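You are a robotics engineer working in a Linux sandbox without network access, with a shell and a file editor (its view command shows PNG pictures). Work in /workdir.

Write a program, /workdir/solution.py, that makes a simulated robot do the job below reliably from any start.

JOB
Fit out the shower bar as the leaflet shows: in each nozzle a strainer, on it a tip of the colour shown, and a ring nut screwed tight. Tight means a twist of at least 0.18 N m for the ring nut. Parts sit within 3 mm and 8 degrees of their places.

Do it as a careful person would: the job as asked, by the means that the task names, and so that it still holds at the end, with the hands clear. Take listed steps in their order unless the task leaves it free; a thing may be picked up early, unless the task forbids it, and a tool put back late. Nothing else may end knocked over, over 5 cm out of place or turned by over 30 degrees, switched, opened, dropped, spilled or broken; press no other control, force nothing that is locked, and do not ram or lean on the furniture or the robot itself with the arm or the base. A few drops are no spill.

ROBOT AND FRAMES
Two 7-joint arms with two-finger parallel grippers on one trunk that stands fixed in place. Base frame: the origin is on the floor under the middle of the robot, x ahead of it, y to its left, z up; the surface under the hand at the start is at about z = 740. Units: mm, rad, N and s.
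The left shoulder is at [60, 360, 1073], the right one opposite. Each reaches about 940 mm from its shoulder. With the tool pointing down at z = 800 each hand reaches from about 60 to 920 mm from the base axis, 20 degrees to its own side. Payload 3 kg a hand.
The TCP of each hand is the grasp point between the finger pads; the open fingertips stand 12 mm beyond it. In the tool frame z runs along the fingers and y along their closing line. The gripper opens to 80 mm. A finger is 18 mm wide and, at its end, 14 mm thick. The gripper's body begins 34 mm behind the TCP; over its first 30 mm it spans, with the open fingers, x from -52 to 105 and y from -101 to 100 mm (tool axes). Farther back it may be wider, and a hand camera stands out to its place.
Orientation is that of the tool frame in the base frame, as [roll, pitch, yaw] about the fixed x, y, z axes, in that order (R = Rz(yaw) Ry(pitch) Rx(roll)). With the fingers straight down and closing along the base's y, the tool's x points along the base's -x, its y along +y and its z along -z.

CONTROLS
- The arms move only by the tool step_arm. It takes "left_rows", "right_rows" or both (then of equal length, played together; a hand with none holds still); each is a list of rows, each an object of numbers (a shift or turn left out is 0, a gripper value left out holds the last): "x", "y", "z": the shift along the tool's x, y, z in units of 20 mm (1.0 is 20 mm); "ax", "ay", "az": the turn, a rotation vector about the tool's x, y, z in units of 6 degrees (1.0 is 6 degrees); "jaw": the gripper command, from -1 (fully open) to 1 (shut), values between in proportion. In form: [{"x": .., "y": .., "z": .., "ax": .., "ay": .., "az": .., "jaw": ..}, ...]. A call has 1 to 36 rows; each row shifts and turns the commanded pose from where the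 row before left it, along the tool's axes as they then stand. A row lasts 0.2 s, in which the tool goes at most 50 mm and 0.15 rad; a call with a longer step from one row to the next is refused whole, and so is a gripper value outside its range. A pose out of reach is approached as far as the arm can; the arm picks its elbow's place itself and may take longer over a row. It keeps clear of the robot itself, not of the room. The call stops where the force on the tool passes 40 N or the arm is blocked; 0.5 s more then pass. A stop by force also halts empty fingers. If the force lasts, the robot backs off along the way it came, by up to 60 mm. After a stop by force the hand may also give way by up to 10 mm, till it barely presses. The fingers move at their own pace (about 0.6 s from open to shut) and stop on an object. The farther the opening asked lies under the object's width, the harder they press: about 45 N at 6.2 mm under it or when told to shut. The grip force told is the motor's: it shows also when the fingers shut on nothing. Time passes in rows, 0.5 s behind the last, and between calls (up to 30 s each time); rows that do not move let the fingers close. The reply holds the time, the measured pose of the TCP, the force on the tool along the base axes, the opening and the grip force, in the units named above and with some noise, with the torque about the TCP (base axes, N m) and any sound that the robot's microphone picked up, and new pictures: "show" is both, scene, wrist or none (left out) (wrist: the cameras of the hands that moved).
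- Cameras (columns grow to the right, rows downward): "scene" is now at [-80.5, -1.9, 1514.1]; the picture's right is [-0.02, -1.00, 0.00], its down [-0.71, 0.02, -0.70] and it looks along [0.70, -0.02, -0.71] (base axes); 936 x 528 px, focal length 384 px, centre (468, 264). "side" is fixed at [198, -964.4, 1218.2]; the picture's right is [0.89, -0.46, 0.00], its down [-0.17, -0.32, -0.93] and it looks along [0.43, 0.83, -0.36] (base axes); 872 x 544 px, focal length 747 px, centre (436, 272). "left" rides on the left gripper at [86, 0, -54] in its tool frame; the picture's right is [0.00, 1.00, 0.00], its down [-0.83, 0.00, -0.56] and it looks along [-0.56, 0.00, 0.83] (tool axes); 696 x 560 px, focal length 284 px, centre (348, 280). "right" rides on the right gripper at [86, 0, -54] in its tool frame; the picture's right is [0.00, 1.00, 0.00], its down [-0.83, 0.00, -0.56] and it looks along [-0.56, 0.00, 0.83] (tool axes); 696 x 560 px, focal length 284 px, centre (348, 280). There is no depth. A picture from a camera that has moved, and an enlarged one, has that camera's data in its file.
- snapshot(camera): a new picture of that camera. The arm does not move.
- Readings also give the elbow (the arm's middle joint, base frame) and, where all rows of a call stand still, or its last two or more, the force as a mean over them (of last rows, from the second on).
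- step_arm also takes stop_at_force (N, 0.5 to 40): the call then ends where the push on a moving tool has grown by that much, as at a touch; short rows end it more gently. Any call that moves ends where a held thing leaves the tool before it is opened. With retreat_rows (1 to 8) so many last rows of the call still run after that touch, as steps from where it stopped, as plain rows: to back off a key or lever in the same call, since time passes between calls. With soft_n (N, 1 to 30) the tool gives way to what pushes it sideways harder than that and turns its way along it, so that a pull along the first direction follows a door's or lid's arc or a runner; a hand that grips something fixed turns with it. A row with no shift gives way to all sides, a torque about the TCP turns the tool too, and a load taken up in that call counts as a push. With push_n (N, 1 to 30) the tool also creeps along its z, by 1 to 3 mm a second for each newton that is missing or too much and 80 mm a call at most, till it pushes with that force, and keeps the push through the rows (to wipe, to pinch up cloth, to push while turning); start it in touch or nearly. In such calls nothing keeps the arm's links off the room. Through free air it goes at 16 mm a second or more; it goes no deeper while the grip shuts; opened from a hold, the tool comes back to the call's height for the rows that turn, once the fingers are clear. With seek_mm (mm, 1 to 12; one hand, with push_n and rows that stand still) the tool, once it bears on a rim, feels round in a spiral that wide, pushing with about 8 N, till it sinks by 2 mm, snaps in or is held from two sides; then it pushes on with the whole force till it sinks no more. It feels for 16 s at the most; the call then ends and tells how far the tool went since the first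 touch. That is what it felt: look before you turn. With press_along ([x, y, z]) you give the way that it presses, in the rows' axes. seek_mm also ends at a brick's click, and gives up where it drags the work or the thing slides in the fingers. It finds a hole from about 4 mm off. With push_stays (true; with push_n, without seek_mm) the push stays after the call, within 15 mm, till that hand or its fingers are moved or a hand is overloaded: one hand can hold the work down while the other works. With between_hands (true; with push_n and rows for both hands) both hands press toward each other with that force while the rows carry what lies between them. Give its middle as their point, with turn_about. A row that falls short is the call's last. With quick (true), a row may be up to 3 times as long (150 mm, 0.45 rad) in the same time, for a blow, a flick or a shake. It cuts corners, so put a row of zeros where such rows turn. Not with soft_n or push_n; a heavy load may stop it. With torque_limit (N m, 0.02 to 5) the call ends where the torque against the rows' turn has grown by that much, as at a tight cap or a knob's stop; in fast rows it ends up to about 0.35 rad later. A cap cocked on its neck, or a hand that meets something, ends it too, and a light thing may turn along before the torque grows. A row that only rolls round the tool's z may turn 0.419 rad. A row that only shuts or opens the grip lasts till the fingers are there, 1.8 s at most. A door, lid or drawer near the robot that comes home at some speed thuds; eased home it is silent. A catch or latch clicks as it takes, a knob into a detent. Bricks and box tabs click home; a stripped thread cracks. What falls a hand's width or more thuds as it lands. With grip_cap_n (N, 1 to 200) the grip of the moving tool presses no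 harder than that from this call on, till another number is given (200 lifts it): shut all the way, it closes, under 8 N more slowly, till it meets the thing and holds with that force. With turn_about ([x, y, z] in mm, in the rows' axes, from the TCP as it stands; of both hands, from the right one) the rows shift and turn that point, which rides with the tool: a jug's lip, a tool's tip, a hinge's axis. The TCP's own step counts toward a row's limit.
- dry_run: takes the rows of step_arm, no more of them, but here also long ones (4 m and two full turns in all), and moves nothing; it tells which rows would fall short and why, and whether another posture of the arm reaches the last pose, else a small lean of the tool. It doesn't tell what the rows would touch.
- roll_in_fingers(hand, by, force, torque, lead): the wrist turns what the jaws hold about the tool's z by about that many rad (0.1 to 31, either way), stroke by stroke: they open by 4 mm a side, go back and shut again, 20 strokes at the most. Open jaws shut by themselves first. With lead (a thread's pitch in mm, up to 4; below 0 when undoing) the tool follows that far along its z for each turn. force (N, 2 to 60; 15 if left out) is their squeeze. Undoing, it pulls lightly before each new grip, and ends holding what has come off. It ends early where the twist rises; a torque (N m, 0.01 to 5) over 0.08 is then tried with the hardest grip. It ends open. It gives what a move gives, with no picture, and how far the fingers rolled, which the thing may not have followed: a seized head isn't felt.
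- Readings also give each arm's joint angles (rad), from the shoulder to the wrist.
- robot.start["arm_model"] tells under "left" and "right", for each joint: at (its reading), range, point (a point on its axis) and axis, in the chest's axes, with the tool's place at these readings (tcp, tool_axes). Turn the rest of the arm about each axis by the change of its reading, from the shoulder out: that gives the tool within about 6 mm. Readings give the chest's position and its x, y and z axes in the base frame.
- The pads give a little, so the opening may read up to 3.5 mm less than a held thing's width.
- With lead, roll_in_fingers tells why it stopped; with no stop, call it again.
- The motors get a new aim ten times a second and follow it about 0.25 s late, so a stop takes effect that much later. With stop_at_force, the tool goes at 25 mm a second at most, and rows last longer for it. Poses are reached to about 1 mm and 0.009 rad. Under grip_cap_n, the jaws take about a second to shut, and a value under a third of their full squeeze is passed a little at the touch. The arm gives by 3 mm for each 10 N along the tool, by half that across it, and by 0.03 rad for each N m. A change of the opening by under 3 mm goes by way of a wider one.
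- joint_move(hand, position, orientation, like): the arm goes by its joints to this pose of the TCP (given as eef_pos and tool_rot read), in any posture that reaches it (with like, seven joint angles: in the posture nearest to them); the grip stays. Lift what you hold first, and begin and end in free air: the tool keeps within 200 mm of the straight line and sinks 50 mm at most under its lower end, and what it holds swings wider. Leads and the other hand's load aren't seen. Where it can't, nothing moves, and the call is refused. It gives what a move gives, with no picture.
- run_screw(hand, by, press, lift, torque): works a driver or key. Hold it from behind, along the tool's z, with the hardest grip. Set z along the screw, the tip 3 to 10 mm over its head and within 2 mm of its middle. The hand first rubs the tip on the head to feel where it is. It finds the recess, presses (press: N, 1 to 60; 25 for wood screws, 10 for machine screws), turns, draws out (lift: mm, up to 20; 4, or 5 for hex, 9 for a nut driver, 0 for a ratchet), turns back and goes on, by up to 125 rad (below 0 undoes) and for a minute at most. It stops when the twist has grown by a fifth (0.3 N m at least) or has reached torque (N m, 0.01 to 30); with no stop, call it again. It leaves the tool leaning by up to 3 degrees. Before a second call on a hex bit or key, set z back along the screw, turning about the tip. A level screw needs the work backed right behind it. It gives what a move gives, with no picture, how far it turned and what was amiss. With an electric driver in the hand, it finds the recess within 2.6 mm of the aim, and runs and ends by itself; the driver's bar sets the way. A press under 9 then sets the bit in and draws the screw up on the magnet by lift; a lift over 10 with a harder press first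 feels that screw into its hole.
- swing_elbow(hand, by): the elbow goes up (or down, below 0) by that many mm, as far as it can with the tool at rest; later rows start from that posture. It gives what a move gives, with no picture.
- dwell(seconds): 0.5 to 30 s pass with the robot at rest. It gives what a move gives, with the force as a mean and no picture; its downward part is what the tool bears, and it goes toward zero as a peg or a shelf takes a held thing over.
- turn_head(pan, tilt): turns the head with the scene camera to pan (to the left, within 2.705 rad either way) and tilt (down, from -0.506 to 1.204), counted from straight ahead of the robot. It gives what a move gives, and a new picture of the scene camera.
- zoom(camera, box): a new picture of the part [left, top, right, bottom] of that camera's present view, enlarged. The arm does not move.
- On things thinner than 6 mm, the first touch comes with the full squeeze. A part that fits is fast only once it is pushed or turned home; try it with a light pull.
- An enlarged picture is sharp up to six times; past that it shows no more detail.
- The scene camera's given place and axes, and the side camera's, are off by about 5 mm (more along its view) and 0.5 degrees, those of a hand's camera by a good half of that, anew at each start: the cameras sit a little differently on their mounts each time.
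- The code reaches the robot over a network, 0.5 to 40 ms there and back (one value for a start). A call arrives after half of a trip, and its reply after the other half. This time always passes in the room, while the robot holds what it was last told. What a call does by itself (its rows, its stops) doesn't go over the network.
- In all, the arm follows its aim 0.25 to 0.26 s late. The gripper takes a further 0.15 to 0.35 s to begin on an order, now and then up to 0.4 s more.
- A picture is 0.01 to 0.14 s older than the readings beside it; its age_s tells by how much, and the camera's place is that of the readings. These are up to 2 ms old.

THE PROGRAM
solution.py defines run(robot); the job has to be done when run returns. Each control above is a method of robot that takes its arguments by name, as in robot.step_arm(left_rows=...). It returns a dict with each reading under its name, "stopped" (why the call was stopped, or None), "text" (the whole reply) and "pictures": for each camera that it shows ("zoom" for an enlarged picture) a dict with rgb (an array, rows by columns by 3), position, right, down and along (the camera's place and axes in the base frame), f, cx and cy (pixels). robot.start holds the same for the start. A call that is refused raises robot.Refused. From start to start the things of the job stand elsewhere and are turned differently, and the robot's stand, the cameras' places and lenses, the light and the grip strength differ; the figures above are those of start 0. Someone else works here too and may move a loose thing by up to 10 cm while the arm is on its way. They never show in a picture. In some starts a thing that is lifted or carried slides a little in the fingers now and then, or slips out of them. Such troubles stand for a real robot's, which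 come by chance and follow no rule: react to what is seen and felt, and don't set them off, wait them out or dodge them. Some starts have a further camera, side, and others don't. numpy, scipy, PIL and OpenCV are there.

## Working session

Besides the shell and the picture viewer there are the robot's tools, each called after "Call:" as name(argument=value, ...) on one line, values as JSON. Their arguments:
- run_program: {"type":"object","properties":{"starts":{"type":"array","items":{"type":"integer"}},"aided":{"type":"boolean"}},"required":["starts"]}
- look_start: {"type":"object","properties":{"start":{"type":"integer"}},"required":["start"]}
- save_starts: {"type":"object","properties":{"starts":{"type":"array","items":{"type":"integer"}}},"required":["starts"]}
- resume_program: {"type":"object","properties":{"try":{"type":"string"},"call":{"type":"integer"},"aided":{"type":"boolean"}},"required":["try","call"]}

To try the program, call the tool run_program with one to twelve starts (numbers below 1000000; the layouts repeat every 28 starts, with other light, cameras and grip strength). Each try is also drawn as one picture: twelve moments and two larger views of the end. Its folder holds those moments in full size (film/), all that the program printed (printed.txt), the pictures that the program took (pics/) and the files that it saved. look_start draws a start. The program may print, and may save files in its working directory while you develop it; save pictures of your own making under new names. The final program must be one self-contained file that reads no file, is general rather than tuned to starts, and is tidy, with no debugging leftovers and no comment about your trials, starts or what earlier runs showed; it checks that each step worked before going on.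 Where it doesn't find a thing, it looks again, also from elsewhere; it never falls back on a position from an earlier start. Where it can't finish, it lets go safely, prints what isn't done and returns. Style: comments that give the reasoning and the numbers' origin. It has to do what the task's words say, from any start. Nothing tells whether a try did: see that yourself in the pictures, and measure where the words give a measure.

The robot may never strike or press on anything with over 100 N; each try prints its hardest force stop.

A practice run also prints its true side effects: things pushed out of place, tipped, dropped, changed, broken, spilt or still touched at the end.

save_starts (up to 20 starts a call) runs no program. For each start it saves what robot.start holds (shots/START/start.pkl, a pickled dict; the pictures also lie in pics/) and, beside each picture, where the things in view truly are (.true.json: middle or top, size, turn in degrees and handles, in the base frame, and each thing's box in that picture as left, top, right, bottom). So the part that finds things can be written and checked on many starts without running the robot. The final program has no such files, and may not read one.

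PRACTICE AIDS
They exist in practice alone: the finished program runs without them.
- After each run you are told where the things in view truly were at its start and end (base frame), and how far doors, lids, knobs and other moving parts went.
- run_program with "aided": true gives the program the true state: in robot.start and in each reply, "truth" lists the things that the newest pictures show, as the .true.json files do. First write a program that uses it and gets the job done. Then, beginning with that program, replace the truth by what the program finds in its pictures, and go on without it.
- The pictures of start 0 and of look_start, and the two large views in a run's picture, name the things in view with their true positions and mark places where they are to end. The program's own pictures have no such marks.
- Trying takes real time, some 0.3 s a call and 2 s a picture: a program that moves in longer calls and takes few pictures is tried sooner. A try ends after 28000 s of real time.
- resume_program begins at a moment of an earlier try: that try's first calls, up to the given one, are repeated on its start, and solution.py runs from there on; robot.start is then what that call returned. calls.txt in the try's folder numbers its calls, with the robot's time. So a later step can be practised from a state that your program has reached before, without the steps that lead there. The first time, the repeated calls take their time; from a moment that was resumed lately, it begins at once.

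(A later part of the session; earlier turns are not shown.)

```bash
cd /workdir && cat src/50_moves.py src/60_plan.py
```

```text
# ---------------------------------------------------------------------------------------------
# Getting about and getting one's bearings
# ---------------------------------------------------------------------------------------------

CRUISE_Z = NOZZLE_Z + 31 + 13            # the top of a fitted tip, and room to spare


class Trouble(Exception):
    """A step did not go as planned. The job looks again and plans anew."""


class GiveUp(Exception):
    """There is no safe way to go on."""


class Crew:
    """The two arms at the bench. One works while the other waits out of its way."""

    def __init__(self, robot):
        self.robot = robot
        self.arms = [Arm(robot, 'right'), Arm(robot, 'left')]
        self.bench = Bench()

    def parking(self, arm):
        """Out to the side, but with the hand 40 mm off the wall."""
        return Pose(np.array([440.0, min(400.0 * arm.sign, self.bench.bar.centre[1] + WALL_Y - 140), 1020.0]))

    def spare_room(self, arm, pose):
        """The arm's spare reach, or less where it comes near the parked one."""
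        other = self.arms[arm is self.arms[0]]
        return min(arm.spare_reach(pose), length((pose.tcp - self.parking(other).tcp) * LEVEL) - 280)

    def is_parked(self, arm):
        return arm is None or length(arm.tcp - self.parking(arm).tcp) < 20

    def park(self, arm):
        if not self.is_parked(arm):
            self.route(arm, self.parking(arm))

    def travel(self, arm, goal, **options):
        self.park(self.arms[arm is self.arms[0]])
        self.route(arm, goal, **options)

    @staticmethod
    def lifted(pose, skin):
        """The pose, raised if need be till the hand and its load pass over all but the leaflet."""
        return pose.shifted(UP * max(0.0, CRUISE_Z - pose.carry(skin)[:, 2].min()))

    def route(self, arm, goal, skin=None, opening=None):
        """Straight up, across, and straight down to the goal. Where the way across would graze
        the leaflet or the wall or leave the arm's reach, it is taken nearer to the robot. For a
        big turn the hand stands upright, so that the last joint alone makes it."""
        skin = hand_skin(round(max(arm.opening, opening or 0))) if skin is None else skin
        start, end = self.lifted(arm.pose, skin), self.lifted(goal, skin)
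        tall = [block for block in self.bench.blocks() if block.slope or block.top > CRUISE_Z] if self.bench.bar else []
        need = min(12, clearance(start, skin, tall) - 1, clearance(end, skin, tall) - 1)
        upright = abs(end.yaw - start.yaw) > 45 * DEG and max(abs(start.lean), abs(end.lean)) > 22 * DEG

        def drawn_back(pose, pull):
            tcp = pose.tcp + min(pull, length((pose.tcp - arm.shoulder) * LEVEL) - 480) * -heading(arm.azimuth(pose.tcp))
            tcp[2] = max(start.tcp[2], end.tcp[2]) if pull else tcp[2]
            return self.lifted(Pose(tcp if pull else pose.tcp, pose.yaw, 0.0 if upright else pose.lean), skin)

        for pull in range(0, 401, 50):
            corners = [start, drawn_back(start, pull), drawn_back(end, pull), end]
            steps = [step for a, b in zip(corners, corners[1:]) for step in a.steps_to(b, 40)]
            if all(arm.spare_reach(step) > 0 and clearance(step, skin, tall) >= need
                   and step.carry(skin)[:, 2].min() > CRUISE_Z - 6 for step in steps):
                break
        # The fingers change their opening only once they are up and clear.
        if opening is not None and abs(opening - arm.opening) > 3:
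            stop = arm.follow([start]) or arm.follow(corners[1:] + [goal], opening=opening)
        else:
            stop = arm.follow(corners + [goal])
        self.check(arm, goal, stop)

    @staticmethod
    def check(arm, goal, stop):
        if stop:
            raise Trouble(stop)
        if length(arm.tcp - goal.tcp) > 8 or length(rotvec(goal.axes @ arm.axes.T)) > 0.04:
            raise Trouble(f'the {arm.side} arm does not reach its pose')

    def vantage(self, arm, point, height, turned=0.0, lean=0.0):
        """A free pose with the TCP that high over the point, or as near to that as there is one.
        `turned` counts from the arm's own direction."""
        skin, blocks = hand_skin(80), self.bench.blocks()
        pose = Pose(point + height * UP, arm.azimuth(point) + turned, lean)
        for _ in range(25):
            if self.spare_room(arm, pose) > 10 and clearance(pose, skin, blocks) > 15:
                return pose
            pose = pose.shifted(UP * 5 - 15 * heading(arm.azimuth(pose.tcp)))
        raise Trouble(f'the {arm.side} hand finds no place to look from')

    def nearest_arm(self, point):
        return min(self.arms, key=lambda arm: length(point - arm.shoulder))

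    # --- the first look round ---

    def get_bearings(self):
        """Find the fixtures and the parts, and set both hand cameras true on the way."""
        pictures = []
        for x, y in ((600, 230), (480, 230), (700, 180)):
            for arm in self.arms:
                self.route(arm, Pose(np.array([x, y * arm.sign, 1060.0])), opening=80)
                pictures.append((arm, arm.snapshot()))
                if len(pictures) <= 2:
                    arm.wood = wood_tint(arm.view(pictures[-1][1], 80))
            self.bench.find_bar([arm.view(picture, 80) for arm, picture in pictures])
            if self.bench.bar:
                break
        else:
            raise GiveUp('the shower bar is not to be seen')
        self.bench.find_leaflet_and_holder([arm.view(picture, 80) for arm, picture in pictures])
        for arm in self.arms:
            self.calibrate(arm)
        views = [arm.view(picture, 80) for arm, picture in pictures]
        self.bench.find_leaflet_and_holder(views)
        for view in views:
            self.bench.update(view)

    def calibrate(self, arm):
        """Find how the camera sits on the hand, and just where the bar is.

        The camera is some 3 mm and 0.3 degrees off its told place, and a tip has under 1 mm of
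        play. Seen with the hand turned and leant both ways, from near and far, the nozzles' rims
        stay in one place only if the mount is right.
        """
        bar, own = self.bench.bar, 2 + arm.sign
        rims = []                        # (nozzle, camera as told, pixel of the rim's middle)
        slack = np.array([3, 3, 3, 0.01, 0.01, 0.01, 20, 20, 4, 0.1])

        def rim_at(q, index):
            return Fixture(bar.centre + q[6:9], bar.angle + q[9]).point(0, (index - 2) * NOZZLE_PITCH, NOZZLE_Z + q[8])

        def misses(q):
            return np.concatenate([(told.remounted(q[:6]).project(rim_at(q, i)) - pixel) / told.scale(rim_at(q, i))
                                   for i, told, pixel in rims] + [np.zeros(0)])

        q = np.zeros(10)
        for height, turned, lean in ((170, 0, 0), (50, 0, 0), (60, 80, -20), (70, 80, 20), (70, -80, 20), (60, -80, -20)):
            self.travel(arm, self.vantage(arm, rim_at(q, own), height, turned * DEG, lean * DEG))
            roam = 14 if height > 100 else 7
            for index in range(5) if height > 100 else (own, own + arm.sign):
                picture = arm.zoom(rim_at(q, index), 18 + roam)
                view = arm.view(picture, arm.opening)
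                rim, support = fit_part([view], Part('steel', rim_at(q, index), UP), (20, 20, 3, 0, 0, 0), roam)
                if support > 0.3:
                    rims.append((index, arm.told_camera(picture), view.camera.project(rim.foot)))
            q = least_squares(lambda q: np.append(misses(q), 0.1 * q / slack), q, x_scale=slack,
                              loss='soft_l1', f_scale=0.3).x
            arm.mount = q[:6]
        if len(rims) < 9 or np.median(abs(misses(q))) > 0.3:
            raise GiveUp(f'the {arm.side} camera does not see the nozzles clearly')
        # The first arm says where the bar is; the other's figures are shifted to agree with it.
        if arm is self.arms[0]:
            self.bench.bar = Fixture(at_height(rim_at(q, 2), BENCH_Z), bar.angle + q[9])
        arm.offset = arm.offset + self.bench.nozzle(own).foot - rim_at(q, own)
        return q, misses(q)


def wood_tint(view):
    """Wood fills most of the bench's near half, so the median there is its tint."""
    x, y = np.meshgrid(np.arange(450, 800, 10.0), np.arange(-450, 400, 10.0))
    points = np.stack([x, y, np.full_like(x, BENCH_Z)], -1).reshape(-1, 3)
    return np.median(sample(view.tint, view.camera.project(points[view.shows(points)])), 0)


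# ---------------------------------------------------------------------------------------------
# Choosing grips
# ---------------------------------------------------------------------------------------------

# The TCP's height over a standing part's foot: the pads then hold the strainer's collar, the
# tip's body clear of its flange, and the nut's upper half.
GRIP_STANDING = {STRAINER: 33.0, TIP: 20.0, NUT: 22.0}
# The same along a fallen part, far enough from the foot for the fingers to clear the bench once
# the part has been stood up.
GRIP_FALLEN = {STRAINER: 28.0, TIP: 16.0, NUT: 19.0}
# Let go at a smaller tilt than this, a part drops back onto its foot (about half its tipping angle).
RIGHTS_ITSELF = {STRAINER: 5 * DEG, TIP: 27 * DEG, NUT: 25 * DEG}
STANDING = 12 * DEG
SCREW_OPENING = 47
# The arm strays from its path by about 1 mm, at worst by 2.5. Where nothing else will do, a gap
# within that is tried too: the hand goes down gently and stops at a touch.
SAFE_GAP, LEAST_GAP = 2.5, 0.0
LEANS = [0.0] + [sign * a * DEG for a in range(7, 57, 7) for sign in (-1, 1)]


@dataclass
class Move:
    """Pick a part up, and fit it on a nozzle or (with none given) stand it on a free spot."""
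    cost: float
    arm: Arm
    part: Part
    pick: Pose
    opening: float
    put: Pose = None
    nozzle: int = None


def in_hand(part, tcp, axes):
    """The part in the tool frame."""
    return Part(part.colour, (part.foot - tcp) @ axes, part.axis @ axes)


def held_at(held, tcp, axes):
    return held.moved(tcp, axes)


def righting_lean(held):
    """The lean of the hand at which the held part stands upright."""
    return -math.atan2(held.axis[0], -held.axis[2])


def opening_for(part, yaw, play):
    return round(np.ptp(part.hoops(part.shape.section) @ heading(yaw + math.pi / 2)) + 2 * play)


def headroom(pose, skin):
    """How far the hand is off the bench."""
    return pose.tcp[2] + (skin @ pose.axes[2]).min() - BENCH_Z


def purchase(part, pose):
    """How many mm of the part's flank lie between the pads (18 x 18 mm), well in from their edges."""
    (_, low), (_, high) = part.shape.flanks[-1]
    line = (part.foot + np.outer(np.arange(low + 0.5, high), part.axis) - pose.tcp) @ pose.axes
    return float((np.clip(8 - abs(line[:, 0]), 0, 1) * np.clip(9.5 - abs(line[:, 2] - 1), 0, 1)).sum())


class Planner:
    """Looks for poses that the arm reaches and that keep the whole hand clear of everything.

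    Costs are in rough units of "awkwardness": ten degrees of lean cost 1, a stop on the bench on
    the way costs 7, and a gap under 9 mm costs the more the narrower it is.
    """

    def __init__(self, crew):
        self.crew, self.bench = crew, crew.bench
        self.failed = []                 # (arm, pose) that looked possible and were not

    def has_failed(self, arm, pose):
        """One failure may have been bad luck."""
        return sum(arm is a and length(pose.tcp - p.tcp) + 100 * math.hypot(pose.yaw - p.yaw, pose.lean - p.lean) < 12
                   for a, p in self.failed) > 1

    def cost(self, arm, pose, opening, blocks):
        skin = hand_skin(opening)
        if self.crew.spare_room(arm, pose) < 10 or headroom(pose, skin) < 1.9 or self.has_failed(arm, pose):
            return math.inf
        gap = clearance(pose, skin, blocks)
        return math.inf if gap < SAFE_GAP else abs(pose.lean) / (10 * DEG) + 0.15 * shortfall(gap, 9) ** 2

    def stance(self, arm, pose_at, yaws, opening, blocks):
        """The cheapest of the poses at these yaws, which come in order of preference."""
        best = math.inf, None
        for rank, yaw in enumerate(yaws):
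            pose = pose_at(yaw)
            if 0.04 * rank + abs(pose.lean) / (10 * DEG) < best[0]:
                cost = 0.04 * rank + self.cost(arm, pose, opening, blocks)
                best = (cost, pose) if cost < best[0] else best
        return best

    def all_yaws(self, arm, point, best=None):
        """Every 15 degrees from square to the bar, by their distance from the arm's own direction."""
        best = arm.azimuth(point) if best is None else best
        yaws = [wrap(self.bench.bar.angle + a * DEG, arm.middle_yaw(point)) for a in range(0, 360, 15)]
        return sorted(yaws, key=lambda yaw: abs(yaw - best))

    @staticmethod
    def grip_pose(part, yaw, lean):
        along = (GRIP_STANDING if part.tilt < STANDING else GRIP_FALLEN)[part.shape]
        tcp = part.foot + along * part.axis
        closing = heading(yaw + math.pi / 2)
        tcp = tcp + closing * ((part.middle - tcp) @ closing)
        fingertips = 12 * math.cos(lean) + 9.5 * abs(math.sin(lean))
        return Pose(at_height(tcp, max(tcp[2], BENCH_Z + 2 + fingertips)), yaw, lean)

    def pick(self, arm, part, lean, blocks, yaws=None):
        """(cost, pose, opening). Where room is short, the fingers open less wide."""
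        best = math.inf, None, None
        for extra, play in ((0.0, 7), (1.5, 4)):
            for group in [self.all_yaws(arm, part.foot)] if yaws is None else [[yaw] for yaw in yaws]:
                if extra < best[0]:
                    opening = opening_for(part, group[0], play)
                    cost, pose = self.stance(arm, lambda yaw: self.grip_pose(part, yaw, lean), group, opening, blocks)
                    best = (cost + extra, pose, opening) if cost + extra < best[0] else best
        return best

    def tight_pick(self, arm, part, blocks):
        """Like pick, for a part against the bar or at the end of the arm's reach: yaw and lean are
        free, and the pads may take it by its top and near their edge."""
        def pose_at(q):
            yaw, lean, ahead, up = q
            return self.grip_pose(part, yaw * DEG, lean * DEG).shifted(ahead * heading(yaw * DEG) + abs(up) * UP)

        def weigh(q):
            """The cost, and by how much the pose misses what is needed at the least."""
            pose = pose_at(q)
            skin = hand_skin(opening_for(part, pose.yaw, 4))
            gap, reach, hold = clearance(pose, skin, blocks), self.crew.spare_room(arm, pose), purchase(part, pose)
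            return (abs(pose.lean) / (10 * DEG) + 0.15 * shortfall(gap, 9) ** 2 + 0.05 * shortfall(reach, 10) ** 2
                    + 0.25 * shortfall(hold, 8) ** 2 + 0.02 * (q[2] ** 2 + q[3] ** 2),
                    shortfall(gap, LEAST_GAP) + shortfall(reach, 1.5) + shortfall(hold, 2.5)
                    + shortfall(headroom(pose, skin), 1.9) + self.has_failed(arm, pose))

        def strain(q):
            return np.dot(weigh(q), (1, 20))

        seeds = [min(([yaw / DEG, lean, ahead, 3] for lean in range(-40, 41, 10) for ahead in (-4, 4)), key=strain)
                 for yaw in self.all_yaws(arm, part.foot)]
        best = math.inf, None, None
        for seed in sorted(seeds, key=strain)[:5]:
            for size in (6, -3, 1.5):
                seed = minimize(strain, seed, method='Nelder-Mead', options={
                    'initial_simplex': seed + size * np.eye(5, 4, -1), 'maxfev': 120, 'xatol': 0.2, 'fatol': 0.1}).x
            cost, missed = weigh(seed)
            if missed < 0.1 and cost < best[0]:
                best = cost, pose_at(seed), opening_for(part, seed[0] * DEG, 4)
        return best

    def can_pick(self, part, blocks):
        return any(self.pick(arm, part, lean, blocks)[0] < 5 for lean in LEANS[:7] for arm in self.crew.arms)

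    def direct(self, part, index):
        """From where it stands straight onto the nozzle. The hand may turn about the vertical on
        the way, but has to keep its lean for the part to stay upright."""
        best = Move(math.inf, None, part, None, 0)
        if part.tilt > STANDING:
            return best
        tcp = self.bench.nozzle(index).foot + (SEAT[part.shape] + GRIP_STANDING[part.shape] + RELEASE[part.shape]) * UP
        at_part, at_nozzle = self.bench.blocks([part]), self.bench.blocks_round(index, [part])
        for lean in LEANS[:11]:
            for arm in self.crew.arms:
                if 2 * abs(lean) / (10 * DEG) >= best.cost:
                    return best
                put_cost, put = self.stance(arm, lambda yaw: Pose(tcp, yaw, lean), self.all_yaws(arm, tcp),
                                            opening_for(part, 0, 6), at_nozzle)
                if put_cost < best.cost:
                    cost, pick, opening = self.pick(arm, part, lean, at_part)
                    cost += put_cost + length(tcp - arm.shoulder) / 1000
                    if cost < best.cost:
                        best = Move(cost, arm, part, pick, opening, put, index)
        return best

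    def free_spots(self, near, but=()):
        """Places that both hands reach upright, the roomiest first."""
        blocks, spots = self.bench.blocks(but), []
        for x in range(430, 680, 30):
            for y in range(-240, 241, 30):
                spot = np.array([x, y, BENCH_Z + 5])
                if all(self.crew.spare_room(arm, Pose(spot, arm.azimuth(spot))) > 10 for arm in self.crew.arms):
                    room = min(block.clearance(spot[None]) for block in blocks)
                    spots.append((min(room, 120) - 0.04 * length(spot - near), room, at_height(spot, BENCH_Z)))
        return [spot for _, room, spot in sorted(spots, key=lambda entry: -entry[0]) if room > 30][:3]

    def set_down(self, arm, held, pose, spots, blocks):
        """(cost, pose) that stands the held part on the bench, for a hand now at `pose`. Where the
        hand cannot lean that far, the part is laid on its side, to be stood up with a new grip."""
        hoops, upright = held.hoops(held.shape.section), righting_lean(held)
        options = []                     # (extra cost, lean)
        if abs(held.axis[1]) < math.sin(15 * DEG):
            for short in np.arange(0, RIGHTS_ITSELF[held.shape], 2 * DEG):
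                options.append((short / (3 * DEG), upright - math.copysign(short, upright)))
            flat = upright - math.copysign(90 * DEG, upright)
            options += [(15 + short / (5 * DEG), flat - math.copysign(short, flat))
                        for short in np.arange(0, 26, 5) * DEG]
        else:                            # held end to end or askew: it is put down as it lay
            options = [(15.0, pose.lean)]
        best = math.inf, None
        for extra, lean in options:
            for spot in spots:
                def pose_at(yaw):
                    axes = tool_axes(yaw, lean)
                    return Pose(at_height(spot - axes @ held.middle, BENCH_Z - (hoops @ axes[2]).min()), yaw, lean)
                if abs(lean) < 65 * DEG and extra + abs(lean) / (10 * DEG) < best[0]:
                    # Fingers that point away from the robot leave the wrist the most play.
                    easiest = pose.yaw if abs(lean) < 22 * DEG or abs(lean - pose.lean) < 10 * DEG else (
                        arm.azimuth(spot) - (lean < 0) * arm.sign * math.pi)
                    cost, put = self.stance(arm, pose_at, self.all_yaws(arm, spot, easiest), 56, blocks)
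                    best = (cost + extra, put) if cost + extra < best[0] else best
        return best

    def relay(self, part):
        """To a free spot, where either hand can take it afresh; a fallen part is stood up on the
        way. For that the fingers close across it, and the hand then tips over by the part's tilt."""
        best = Move(math.inf, None, part, None, 0)
        blocks, spots = self.bench.blocks([part]), self.free_spots(part.foot, [part])
        arms = [arm for arm in self.crew.arms if length(part.middle - arm.shoulder) < 965]

        def consider(arm, cost, pick, opening):
            nonlocal best
            cost += 7 + length(part.foot - arm.shoulder) / 1000
            if cost < best.cost:
                cost += self.set_down(arm, in_hand(part, pick.tcp, pick.axes), pick, spots, blocks)[0]
                best = Move(cost, arm, part, pick, opening) if cost < best.cost else best

        lying = STANDING < part.tilt < math.pi - STANDING
        bearing = math.atan2(part.axis[1], part.axis[0])
        for lean in np.arange(-52, 29, 4) * DEG if part.tilt > STANDING else LEANS[:7]:
            for arm in arms:
                yaws = [wrap(bearing + k * math.pi, arm.middle_yaw(part.foot)) for k in (0, 1)]
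                for choice in ([yaw] for yaw in yaws) if lying else [None]:
                    if 7 + abs(lean) / (10 * DEG) < best.cost:
                        consider(arm, *self.pick(arm, part, lean, blocks, choice))
        if best.cost > (11 if part.tilt < STANDING else 40):
            for arm in arms:
                consider(arm, *self.tight_pick(arm, part, blocks))
        return best

    def strokes(self, index):
        """(arm, pose at the start of a stroke, its angle) for screwing: the longest clockwise
        stroke to be had, with the hand upright if it can be."""
        tcp = self.bench.nozzle(index).foot + (NUT_TIGHT + GRIP_STANDING[NUT]) * UP
        blocks, skin = self.bench.blocks_round(index), hand_skin(SCREW_OPENING)
        best, step = (0.0, None), 7 * DEG
        for lean in LEANS[:11]:
            for arm in sorted(self.crew.arms, key=lambda arm: length(tcp - arm.shoulder)):
                worth, run = 1 / (1 + abs(lean) / (30 * DEG)), 0
                for yaw in arm.middle_yaw(tcp) + np.arange(-20, 21) * step if 40 * worth > best[0] else ():
                    pose = Pose(tcp, yaw, lean)
                    free = (self.crew.spare_room(arm, pose) > 6 and not self.has_failed(arm, pose)
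                            and clearance(pose, skin, blocks) > SAFE_GAP + 1)
                    run = run + 1 if free else 0
                    if run > 3 and (run - 1) * worth > best[0]:
                        best = (run - 1) * worth, (arm, pose, (run - 1) * step)
        return best[1]
```

```bash
cd /workdir && cat src/70_job.py exp/dev.py
```

```text
# ---------------------------------------------------------------------------------------------
# The job
# ---------------------------------------------------------------------------------------------

# The leaflet's steps 2 to 6: which parts go on which nozzles, and as which layer.
LEAFLET = [('green', (0, 1, 2, 3, 4), 0), ('red', (0, 4), 1), ('yellow', (1, 3), 1), ('blue', (2,), 1),
           ('black', (0, 1, 2, 3, 4), 2)]
NAME = {'green': 'strainer', 'red': 'red tip', 'yellow': 'yellow tip', 'blue': 'blue tip', 'black': 'ring nut'}
SEEN = 0.3                               # edge support: right poses give 0.4 and more, wrong ones under 0.2
EXAMINED = 0.2                           # mm of doubt left after a close look from two sides
SQUEEZE = 20                             # N: firm, and the pads do not yet tip a part over their edge
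# Stopped no higher than this over its seat, a part is past the edge of what it goes into or onto.
ENTERED = {STRAINER: 10.0, TIP: 3.2, NUT: 2.6}
THREAD_PITCH = 2.0


class Job:

    def __init__(self, robot):
        self.robot = robot
        self.crew = Crew(robot)
        self.bench = self.crew.bench
        self.planner = Planner(self.crew)
        self.tight = set()
        self.held = self.carrier = None   # the part in the fingers (tool frame), and the arm that has it
        self.last_at = np.array([600.0, 0.0, BENCH_Z])       # where to look first for a missing part

    # --- what is left to do ---

    def open_nozzles(self, colour):
        return [i for c, nozzles, layer in LEAFLET if c == colour for i in nozzles if len(self.bench.stacks[i]) <= layer]

    def missing(self):
        return [colour for colour in SHAPE
                if sum(p.colour == colour for p in self.bench.loose) < len(self.open_nozzles(colour))]

    def left_to_do(self):
        return ([f'no {NAME[colour]} on nozzle {i + 1}' for colour in SHAPE for i in self.open_nozzles(colour)]
                + [f'nut {i + 1} is not tight' for i in range(5) if len(self.bench.stacks[i]) == 3 and i not in self.tight])

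    def run(self):
        try:
            self.crew.get_bearings()
            # A smooth run takes about 25 steps.
            for _ in range(90):
                if not self.left_to_do():
                    break
                try:
                    self.step()
                except Trouble as trouble:
                    print(trouble)
                    self.free_hands()
        except (Trouble, GiveUp, self.robot.Refused) as reason:
            print('Stopping:', reason)
        self.stand_back()
        print('Not done (nozzles from the right): ' + ', '.join(self.left_to_do()) if self.left_to_do()
              else 'The shower bar is fitted out.')

    def step(self):
        for index, stack in enumerate(self.bench.stacks):
            if len(stack) == 3 and index not in self.tight:
                return self.screw(index)
        if self.missing():
            self.search()
        awkward = [part for part in self.bench.loose if self.is_awkward(part)]
        for part in awkward:             # every mm counts there
            if part.doubt > 1:
                return self.examine(part)
        move = self.next_move(awkward)
        if self.fetch(move):
            self.put_down() if move.nozzle is None else self.fit(move)

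    def is_awkward(self, part):
        """Has it fallen, or will no plain grip do for it once the nozzles are filled?"""
        nozzles = [self.bench.nozzle(i).foot for i in range(5)]
        fitted = [Block(at, 0, (0, 0), NOZZLE_Z + height, radius) for at in nozzles for height, radius in ((31, 9), (21, 19))]
        return part.tilt > STANDING or not self.planner.can_pick(part, self.bench.fixed_blocks() + fitted)

    def next_move(self, awkward):
        # Awkward parts are brought into the open first, while the bar is still low.
        for part in awkward:
            move = self.planner.relay(part)
            if move.arm:
                return move
        # Like parts go to the nozzles in their order from right to left, which spares hand-overs.
        colour = next(colour for colour, _, _ in LEAFLET if self.open_nozzles(colour))
        nozzles = self.open_nozzles(colour)
        parts = sorted((p for p in self.bench.loose if p.colour == colour), key=lambda p: p.doubt)[:len(nozzles)]
        parts.sort(key=lambda p: p.foot[1])
        moves = [self.planner.direct(part, index) for part, index in zip(parts, nozzles)]
        best = min(moves, key=lambda move: move.cost + 0.5 * self.crew.is_parked(move.arm))
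        if best.cost > 8:
            # Going by way of the bench helps only a part that is not yet standing free.
            best = min([best] + [self.planner.relay(p) for p in parts if p not in awkward and not self.stands_free(p)],
                       key=lambda move: move.cost)
        if best.arm:
            return best
        # Perhaps a neighbour is in the way.
        for part in self.bench.loose:
            if any(0 < length(part.middle - other.middle) < 70 for other in parts):
                move = self.planner.relay(part)
                if move.arm:
                    return move
        raise GiveUp(f'no hand can get at a {NAME[colour]}')

    def stands_free(self, part):
        blocks = self.bench.blocks([part])
        return part.tilt < STANDING and all(
            self.planner.pick(arm, part, 0.0, blocks)[0] < 1 and self.planner.pick(arm, part, -21 * DEG, blocks)[0] < 4
            for arm in self.crew.arms)

    # --- finding parts ---

    def search(self):
        """Look over the bench, from near the last trouble outwards, till no part is missing:
        first facing the bar, then along it from either side."""
        self.bench.ghosts.clear()
        points = [self.bench.bar.point(x, y) for x in (-330, -170, -10) for y in (-450, -150, 150, 450)]
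        points = [at_height(self.last_at, BENCH_Z)] + sorted(points, key=lambda point: length(point - self.last_at))
        for turned in (0, 80, -80):
            for point in points:
                arm = self.crew.nearest_arm(point)
                self.crew.travel(arm, self.crew.vantage(arm, point, 260, turned * DEG), opening=80)
                self.bench.update(arm.look())
                if not self.missing():
                    return
        raise GiveUp('nowhere to be seen: ' + ', '.join(NAME[colour] for colour in self.missing()))

    def examine(self, part):
        """Look closely from two sides at a part that is not as expected, and note how it lies."""
        arm = self.crew.nearest_arm(part.foot)
        for sides in ((-45, 45), (-110, 0), (0, 110)):
            views, patches = [], []
            for turned in sides:
                self.crew.travel(arm, self.crew.vantage(arm, part.core, 100, turned * DEG, -7 * DEG), opening=80)
                view = arm.look(part.core, 48)
                scale, expected = view.camera.scale(part.core), view.camera.project(part.core)
                found = [(length(pixels_of(patch).mean(0) - expected) / scale, patch)
                         for patch in view.patches(part.colour, self.bench.blind(view, part.colour))
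                         if patch.sum() > (0.8 * part.shape.radius * scale) ** 2]
                views.append(view)
                patches += [min(found, key=lambda entry: entry[0])[1]] if found else []
            fits = [fit_part(views, part, (3, 3, 3, 0.1, 0.1, 0.1), 5)]
            fits += [any_pose(views, patches, part.colour)] if len(patches) == 2 else []
            seen, support = max(fits, key=lambda fit: fit[1])
            if support > SEEN - 0.03:
                part.take_pose(seen)
                part.doubt = EXAMINED
                self.bench.loose = [p for p in self.bench.loose
                                    if p.colour != part.colour or length(p.core - part.core) > 14] + [part]
                return
            if not patches:
                break
        self.bench.loose.remove(part)
        self.bench.ghosts.append(part)

    # --- handling parts ---

    def fetch(self, move):
        """Pick the part up. Returns False if it is not as the plan took it to be."""
        arm, part, skin = move.arm, move.part, hand_skin(move.opening)
        self.last_at, planned = part.foot, part.copy()

        def follow_part():
            """The planned grip, shifted to where the part is now, if it can still be had."""
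            pose = move.pick.shifted((part.middle - planned.middle) * LEVEL)
            gap, was = (clearance(p, skin, self.bench.blocks([part])) for p in (pose, move.pick))
            free = gap > min(SAFE_GAP, was) - 1 and arm.spare_reach(pose) > 0.5
            return pose if free and part.axis @ planned.axis > 0.98 else None

        # Someone may have moved it, or set another part beside it: a wide look from above first.
        self.reach(arm, self.crew.lifted(move.pick, skin), move.pick, opening=move.opening)
        self.bench.update(arm.look())
        if part not in self.bench.loose or not follow_part():
            return False
        self.reach(arm, follow_part().shifted(40 * UP), move.pick, straight=True)
        view = arm.look(part.middle, 32)
        seen, support = fit_part([view], part, (4, 4, 0.15, 0.005, 0.005, 0.2), 6)
        if part.shape is NUT and part.tilt < STANDING:       # upside down, it has the same outline
            flipped = Part(part.colour, seen.foot + NUT.height * seen.axis, -seen.axis)
            support *= support > fit_part([view], flipped, (1, 1, 0.15, 0, 0, 0), 2)[1]
        # From this pose the bar may hide the part; then what was seen from elsewhere has to do.
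        if part.doubt > EXAMINED or (support > SEEN and length(seen.middle - part.middle) > 1.5):
            if support < SEEN:
                self.examine(part)
                return False
            part.take_pose(seen)
        pick = follow_part()
        if not pick:
            return False

        self.reach(arm, pick.shifted(30 * UP), move.pick, straight=True)
        arm.settle(pick.shifted(30 * UP))
        # After a touch near the end of the way, the pads may still have enough of the part.
        if not arm.slide(-30 * UP, 4, stop_at_force=5):
            arm.settle(pick)
        if purchase(part, arm.pose) > 1:
            arm.grip(0, SQUEEZE)
        if not 10 < arm.opening < move.opening - 3:
            part.doubt = 5.0
            self.planner.failed.append((arm, pick))
            arm.grip(move.opening)
            raise Trouble(f'the fingers got no hold of a {NAME[part.colour]}')
        # While the part still rests on the bench its height is known, so one picture tells just
        # how it sits in the fingers.
        view = arm.look(part.middle, 32)
        seen, support = fit_part([view], part, (1.5, 1.5, 0.15, 0.02, 0.02, 0.15), 3)
        self.held, self.carrier = in_hand(seen if support > SEEN else part, view.hand_tcp, view.hand_axes), arm
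        self.bench.loose.remove(part)
        way_out = self.bench.way_out(part)
        if (way_out.any() and arm.slide(way_out + UP, 2)) or arm.slide(20 * UP, 5):
            raise Trouble(f'the {NAME[part.colour]} did not come up')
        return True

    def reach(self, arm, pose, plan, straight=False, **options):
        """Go to a pose of a plan. If the arm cannot take it, that plan is not tried again."""
        try:
            self.crew.check(arm, pose, arm.follow([pose], 25)) if straight else self.crew.travel(arm, pose, **options)
        except Trouble:
            if not arm.reply['stopped']:
                self.planner.failed.append((arm, plan))
            raise

    def carry(self, pose, plan):
        skin = np.concatenate([hand_skin(round(self.carrier.opening)), self.held.hoops(self.held.shape.section, 12)])
        self.reach(self.carrier, pose, plan, skin=skin)

    def check_grip(self, view):
        """Bring the held part's pose up to date. If it slips, it sinks or pivots between the pads.
        Returns False if the picture does not show it about where it was."""
        hand = turn(self.carrier.pose.yaw * UP)
        seen, support = fit_part([view], held_at(self.held, view.hand_tcp, view.hand_axes),
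                                 (0.3, 0.3, 2.5, 0.01, 0.06, 0), 6, hand, view.hand_tcp - 5 * UP)
        if support > SEEN:
            self.held = in_hand(seen, view.hand_tcp, view.hand_axes)
        return support > SEEN

    def let_go(self):
        """Open and rise straight off the part. Returns it as it was left."""
        arm = self.carrier
        part = held_at(self.held, arm.tcp, arm.axes)
        self.held = None
        arm.grip(arm.opening + 14)
        arm.slide(40 * UP, 10)
        return part

    def put_down(self):
        """Stand the held part on a free spot, or lay it there."""
        arm = self.carrier
        for final in (False, True):      # planned anew after a look at how it hangs now
            spots = self.planner.free_spots(arm.tcp) if not final else [spot]
            put = self.planner.set_down(arm, self.held, arm.pose, spots, self.bench.blocks())[1]
            if put is None:
                raise GiveUp('no room to put a part down')
            spot = at_height(put.carry(self.held.middle), BENCH_Z)
            if not final or abs(put.yaw - arm.pose.yaw) + abs(put.lean - arm.pose.lean) > 8 * DEG:
                self.carry(put.shifted(25 * UP), put)
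            if not final:
                self.check_grip(arm.look(held_at(self.held, arm.tcp, arm.axes).middle, 32))
        self.reach(arm, put.shifted(8 * UP), put, straight=True)
        arm.settle(put.shifted(8 * UP))
        arm.slide(-9 * UP, 1, stop_at_force=2.5)
        part = self.let_go()
        if part.tilt < RIGHTS_ITSELF[part.shape] + 5 * DEG:
            part = Part(part.colour, at_height(part.foot, BENCH_Z), UP)
        part.doubt = 5.0
        self.last_at = part.foot
        self.bench.loose.append(part)

    def fit(self, move):
        """Put the held part on its nozzle, and see that it sits."""
        arm, index, shape = move.arm, move.nozzle, move.part.shape
        nozzle, stack = self.bench.nozzle(index), self.bench.stacks[index]
        below = stack[-1] if stack else nozzle
        mouth = below.foot[2] + below.shape.height           # where the part's foot first can touch
        seat = NOZZLE_Z + SEAT[shape]

        def over(point, z):
            """The pose that holds the part upright with its foot there."""
            pose = Pose(np.zeros(3), move.put.yaw, righting_lean(self.held))
            return pose.shifted(at_height(point, z) - pose.carry(self.held.foot))

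        self.carry(over(below.foot, mouth + 30), move.put)
        # The arm strays by about as much as a tip has play, so a second go at the same aim often
        # does it; then the aim is varied, most of all along the line of sight.
        for ahead, aside in ((0, 0), (0, 0), (1, 0), (-1, 0), (0, 0.8), (0, -0.8), (2, 0), (-2, 0)):
            view = arm.look(at_height(below.foot, mouth + 22), 44)
            if not self.check_grip(view) or abs(righting_lean(self.held) - move.put.lean) > 8 * DEG:
                raise Trouble(f'the {NAME[move.part.colour]} has shifted in the fingers')
            seen, support = fit_part([view], below, (1, 1, 0.1, 0.01, 0.01, 0), 3, above=showing(below))
            if support < SEEN - 0.05 and stack:
                self.bench.loose.append(stack.pop())
                raise Trouble(f'the {NAME[below.colour]} on nozzle {index + 1} is out of its place')
            target = seen.foot + seen.axis * seen.shape.height if support > SEEN - 0.05 else below.foot
            if shape is NUT:             # it has to pass over both, and can push the tip along
                target = (target + nozzle.foot) / 2
            # Held part and target come from one picture; only their difference is used.
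            target = target + arm.tcp - view.hand_tcp + turn(move.put.yaw * UP) @ [ahead, aside, 0]
            self.reach(arm, over(target, mouth + 3), move.put, straight=True)
            arm.settle(over(target, mouth + 3))
            depth = arm.tcp[2] - over(target, seat + RELEASE[shape]).tcp[2]
            stop = arm.slide(-depth * UP, 1, stop_at_force=3.5)
            if arm.opening < 10:
                raise Trouble(f'the {NAME[move.part.colour]} has dropped')
            if not stop or arm.tcp[2] < over(target, seat + ENTERED[shape]).tcp[2]:
                break
            self.reach(arm, over(target, mouth + 30), move.put, straight=True)
        else:
            raise Trouble(f'the {NAME[move.part.colour]} does not go onto nozzle {index + 1}')

        self.let_go()
        part = Part(move.part.colour, at_height(target, seat), UP)
        self.last_at = part.foot
        seen, support = fit_part([arm.look(part.middle, 32)], part, (0.7, 0.7, 0.7, 0.03, 0.03, 0), 5, above=showing(part))
        if support > SEEN and length(seen.foot - at_height(nozzle.foot, seat)) < 2.8 and seen.tilt < 6 * DEG:
            stack.append(Part(part.colour, at_height(seen.foot, seat), UP))
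        else:
            self.bench.loose.append(part)
            self.examine(part)
            if part in self.bench.loose and length(part.foot - at_height(nozzle.foot, seat)) < 2.5 and part.tilt < 6 * DEG:
                self.bench.loose.remove(part)
                stack.append(part)

    def screw(self, index):
        """Run the nut down with a light grip, then tighten it with a firm one."""
        nut, nozzle = self.bench.stacks[index][2], self.bench.nozzle(index)
        plan = self.planner.strokes(index)
        if plan is None:
            raise GiveUp(f'no hand can turn nut {index + 1}')
        arm, start, stroke = plan
        self.reach(arm, start.shifted(35 * UP), start, opening=SCREW_OPENING)
        turned, stop = 0.0, None

        def take_hold(yaw, squeeze):
            height = max(NUT_TIGHT, SEAT[NUT] - THREAD_PITCH * turned / (2 * math.pi))
            pose = Pose(start.tcp + (height - NUT_TIGHT) * UP, yaw, start.lean)
            self.crew.check(arm, pose, arm.follow([pose], 6, **({'stop_at_force': 8} if not turned else {})))
            arm.settle(pose)
            arm.grip(0, squeeze)
            if not 30 < arm.opening < 40:
                raise Trouble(f'the fingers do not find nut {index + 1}')
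            return height

        # Running free it takes about 0.02 N m. At 15 N the pads slip at about 0.3 N m, so
        # running into the stop at speed does no harm. Two turns should do; three and a half may.
        while not stop and turned < 7 * math.pi:
            height = take_hold(start.yaw, 15)
            sink = min(THREAD_PITCH * stroke / (2 * math.pi), height - NUT_TIGHT)
            stop = arm.twist(-stroke, sink=sink, torque_limit=0.14)
            turned += start.yaw - arm.pose.yaw
            arm.grip(SCREW_OPENING)
        torque = 0.0
        if stop:
            # Twice the 0.18 N m asked for, as the torque reading is good to about 0.05 N m.
            take_hold(min(start.yaw, max(arm.pose.yaw, start.yaw - stroke + 0.6)), 35)
            rest = arm.moment[2]
            arm.twist(-0.6, 0.02, torque_limit=0.36)
            torque = abs(arm.moment[2] - rest)
            arm.grip(SCREW_OPENING)
        arm.slide(40 * UP, 10)
        home = Part(nut.colour, nozzle.foot + NUT_TIGHT * UP, UP)
        seen, support = fit_part([arm.look(home.middle, 32)], home, (0.3, 0.3, 3, 0.03, 0.03, 0), 6)
        if torque > 0.25 and support > SEEN and length(seen.foot - home.foot) < 1.8:
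            self.bench.stacks[index][2] = home
            self.tight.add(index)
        else:
            raise Trouble(f'nut {index + 1} is not home: {turned / (2 * math.pi):.1f} turns, {torque:.2f} N m')

    # --- when something has gone wrong ---

    def free_hands(self):
        """Put down what is still held, and give what has fallen time to come to rest."""
        for _ in range(3):
            if self.held and self.carrier.opening < 10:
                self.held, self.last_at = None, self.carrier.tcp
                self.robot.dwell(seconds=2.5)
            if not self.held:
                break
            try:
                self.put_down()
            except Trouble as trouble:
                print(trouble)
        else:
            raise GiveUp('a part cannot be put down')
        for arm in self.crew.arms:
            if arm.opening < 40 and arm.reply[arm.side + '_grip_force'] > 3:
                arm.grip(arm.opening + 14)

    def stand_back(self):
        for action in (self.free_hands, *(lambda arm=arm: self.crew.park(arm) for arm in self.crew.arms)):
            try:
                action()
            except (Trouble, GiveUp, self.robot.Refused) as reason:
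                print('While standing back:', reason)


def showing(part):
    """From what height a fitted part shows: a strainer's basket is down in the nozzle."""
    return 20.0 if part.shape is STRAINER else -1.0


def run(robot):
    Job(robot).run()


# ======== development harness (not part of the solution) ========
import builtins, sys, time, traceback, pickle
np.set_printoptions(precision=2, suppress=True, linewidth=220)
_LOG = open('log.txt', 'w'); _S = dict(t=0.0, n=0, truth=None, depth=0, job=None, calls=0)
def log(*a):
    builtins.print('%6.1f' % _S['t'], ' ' * _S['depth'], *a, file=_LOG, flush=True)
def print(*a):
    log('PRINT', *a); builtins.print('%.0f' % _S['t'], *[str(x)[:110] for x in a])
def _p(p): return 'None' if p is None else '%s y%.0f l%.0f' % (p.tcp.round(1), p.yaw / DEG, p.lean / DEG)
def _part(p): return '%s %s t%.1f' % (p.colour, p.foot.round(1), p.tilt / DEG)
def _desc(a):
    if isinstance(a, Move): return 'Move(%.1f %s %s pick %s op %s put %s noz %s)' % (a.cost, a.arm and a.arm.side, _part(a.part), _p(a.pick), a.opening, _p(a.put), a.nozzle)
    if isinstance(a, Part): return _part(a)
    if isinstance(a, Pose): return _p(a)
    if isinstance(a, Arm): return a.side
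    return str(a)[:40]
def _trace(cls, name):
    f = getattr(cls, name)
    def g(self, *a, **k):
        log(name, *[_desc(x) for x in a]); _S['depth'] += 1
        try: return f(self, *a, **k)
        finally: _S['depth'] -= 1
    setattr(cls, name, g)
for _n in ('search', 'examine', 'fetch', 'put_down', 'screw', 'free_hands', 'let_go', 'stand_back'): _trace(Job, _n)
_fit = Job.fit
def _fit2(self, move):
    log('fit'); _S['depth'] += 1
    try: return _fit(self, move)
    finally: _S['depth'] -= 1
Job.fit = _fit2
_note = Arm.note
def _note2(self, reply):
    _note(self, reply); _S['t'] = max(_S['t'], reply['t']); _S['truth'] = reply.get('truth', _S['truth'])
Arm.note = _note2
_play = Arm.play
def _play2(self, frames, opening=None, **k):
    r = _play(self, frames, opening, **k)
    extra = [l[:100] for l in self.reply['text'].split('\n') if any(w in l for w in ('sound', 'heard', 'thud', 'click', 'crack'))]
    if r or extra or 'torque_limit' in k or k.get('stop_at_force', 9) < 4 or opening == 0:
        log('play', len(frames), k, _p(self.pose), 'err', (self.tcp - frames[-1][0]).round(1), 'w', self.opening, 'F', self.force, 'M', self.moment, (r or '')[:85], *extra)
    return r
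Arm.play = _play2
_route = Crew.route
def _route2(s, arm, goal, **k):
    try: return _route(s, arm, goal, **k)
    finally:
        e = np.array(arm.reply[arm.side + '_elbow']) - arm.shoulder; w = arm.tcp - 207 * arm.axes[:, 2]
        log('route', arm.side[0], _p(goal), 'err', (arm.tcp - goal.tcp).round(1), 'q', np.array(arm.reply[arm.side + '_joint angles']).round(1), 'elb %.0f' % (e @ heading(arm.azimuth(w) + math.pi / 2)))
Crew.route = _route2
_cal = Crew.calibrate
def _cal2(s, arm):
    q, m = _cal(s, arm); log('cal', arm.side, q[:3], q[3:6] / DEG, q[6:9], round(q[9] / DEG, 2), 'n', len(m) // 2, 'med', np.median(abs(m)).round(3), 'max', abs(m).max().round(2), 'off', arm.offset, 'bias', arm.bias)
Crew.calibrate = _cal2
_gb = Crew.get_bearings
def _gb2(s):
    _gb(s); log('bar', s.bench.bar, 'leaflet', s.bench.leaflet, 'holder', s.bench.holder)
Crew.get_bearings = _gb2
_upd = Bench.update
def _upd2(s, view):
    old = list(s.loose); _upd(s, view)
    new, gone = [p for p in s.loose if p not in old], [p for p in old if p not in s.loose]
    if new or gone: log('update +', *['%s%s/%.0f' % (p.colour, p.foot[:2].round(), p.doubt) for p in new], '-', *['%s%s' % (p.colour, p.foot[:2].round()) for p in gone])
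Bench.update = _upd2
_fp = fit_part
_VIEWS = []
def fit_part(views, guess, slack, roam, frame=np.eye(3), pivot=None, above=-1.0):
    part, support = _fp(views, guess, slack, roam, frame, pivot, above)
    who = sys._getframe(1).f_code.co_name
    if who in ('calibrate', '<genexpr>') : return part, support
    _S['n'] += 1; t = ''
    if _S['truth']:
        near = [x for x in _S['truth'] if x['name'] == {STRAINER: 'nozzle strainer', TIP: 'nozzle tip', NUT: 'ring nut'}.get(part.shape)]
        if near:
            x = min(near, key=lambda x: length(x['centre'] - part.middle)); t = 'truth %s t%s' % ((x['centre'] - part.middle).round(1), x['tilt'])
    log('#%d' % _S['n'], who, _part(part), 'd', (part.foot - guess.foot), 's %.2f' % support, t)
    v = views[0]; img = np.clip(v.rgb[..., ::-1] * 1.3, 0, 255).astype(np.uint8).copy()
    for uv in v.camera.project(find_marks(v, part, .3, 0, above).points):
        cv2.circle(img, tuple(np.round((uv - .5) * 8).astype(int).tolist()), 9, (255, 0, 255), -1, cv2.LINE_AA, 3)
    cv2.putText(img, '#%d %s %.2f' % (_S['n'], who, support), (8, 28), 0, .9, (255, 255, 255), 2)
    cv2.imwrite('f%03d.jpg' % _S['n'], img, [1, 80])
    _VIEWS.append(dict(n=_S['n'], who=who, guess=(guess.colour, guess.foot, guess.axis), fit=(part.foot, part.axis), support=support, slack=slack, roam=roam, frame=frame, pivot=pivot, above=above,
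                       cams=[(v.camera.origin, v.camera.axes, v.camera.f, v.camera.centre) for v in views], hand=(v.hand_tcp, v.hand_axes)))
    return part, support
_ap = any_pose
def any_pose(views, patches, colour):
    part, support = _ap(views, patches, colour); log('any_pose', _part(part), part.axis, 's %.2f' % support); return part, support
def run(robot):
    t0 = time.time()
    try:
        job = _S['job'] = Job(robot)
        for hook in HOOKS: hook(job)
        job.run()
    except Exception:
        log(traceback.format_exc()); raise
    finally:
        pickle.dump(_VIEWS, open('fits.pkl', 'wb')); log('real', round(time.time() - t0), 'cpu', round(time.process_time()))
HOOKS = []
```

```bash
cd /workdir && ls runs | tail -5; ls runs/013* | head; d=$(ls -d runs/013*/* | head -1); echo $d; find runs -name log.txt | tail -3
```

```text
010_start1
011_start1
012_start1
013_start0
013_start1
runs/013_start0:
calls.txt
f001.jpg
f002.jpg
f003.jpg
f004.jpg
f005.jpg
f006.jpg
f007.jpg
f008.jpg
runs/013_start0/calls.txt
runs/013_start1/log.txt
runs/010_start1/log.txt
runs/013_start0/log.txt
```

```bash
cd /workdir && grep -n "screw" runs/013_start0/log.txt | head -3; awk '/screw/{c++} c>=1 && c<=2' runs/013_start0/log.txt | cut -c1-230 | head -60
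```

```text
184: 418.0  screw 0
194: 482.1   #67 screw black [ 770.3 -208.9  799.1] t0.4 d [0.19 0.05 0.4 ] s 0.41 truth [-0.4 -1.1  0.1] t0
197: 482.1  screw 0
 418.0  screw 0
 424.5   route r [ 770.1 -208.9  855.7] y197 l0 err [-1.2 -0.4  0.9] q [-0.1  0.8  0.4  1.4 -0.4  0.9 -3. ] elb -55
 429.2   play 1 {'grip_cap_n': 15} [ 769.9 -209.4  825.6] y197 l0 err [-1.2 -0.4  0.8] w 35.5 F [0.8 0.2 0.1] M [ 0.02 -0.01  0.02] 
 436.9   play 35 {'torque_limit': 0.14} [ 770.2 -209.6  824. ] y-83 l0 err [-0.9 -0.6  0.8] w 35.3 F [ 0.4 -2.5  0.4] M [ 0.   -0.04  0.04] 
 449.7   play 1 {'grip_cap_n': 15} [ 770.5 -209.1  822.9] y197 l0 err [-1.6 -0.1 -0.3] w 36.5 F [-0.3 -2.7  0.2] M [-0.02  0.01  0.  ] 
 457.2   play 35 {'torque_limit': 0.14} [ 770.3 -209.   821.4] y-83 l-0 err [-1.8 -0.  -0.3] w 36.5 F [-2.6 -1.6 -0.3] M [ 0.02 -0.12 -0.05] 
 469.0   play 1 {'grip_cap_n': 15} [ 769.8 -209.5  822. ] y197 l0 err [-0.3 -0.5  0.3] w 36.1 F [-0.1 -2.  -0.5] M [ 0.02 -0.04  0.02] 
 474.0   play 35 {'torque_limit': 0.14} [ 770.8 -208.7  821.2] y29 l0 err [0.7 0.3 0.5] w 36.3 F [-1.4 -0.3 -0.5] M [-0.16 -0.04  0.01] stopped in row 23 (right hand): the torque grew by the amount asked; the commanded po
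 477.2   play 1 {'grip_cap_n': 35} [ 770.3 -209.   820.7] y30 l0 err [ 0.2 -0.  -0. ] w 35.8 F [ 0.9 -0.6  1.1] M [-0.01  0.01 -0.01] 
 479.7   play 30 {'torque_limit': 0.36} [ 770.3 -209.   820.7] y24 l0 err [ 0.2 -0.  -0. ] w 35.8 F [ 0.3 -0.2 -0.5] M [ 0.12  0.02 -0.14] stopped in row 6 (right hand): the torque grew by the amount asked; the commanded pos
 482.1   #67 screw black [ 770.3 -208.9  799.1] t0.4 d [0.19 0.05 0.4 ] s 0.41 truth [-0.4 -1.1  0.1] t0
 482.1  PRINT nut 1 is not home: 2.0 turns, 0.13 N m
 482.1  free_hands
```

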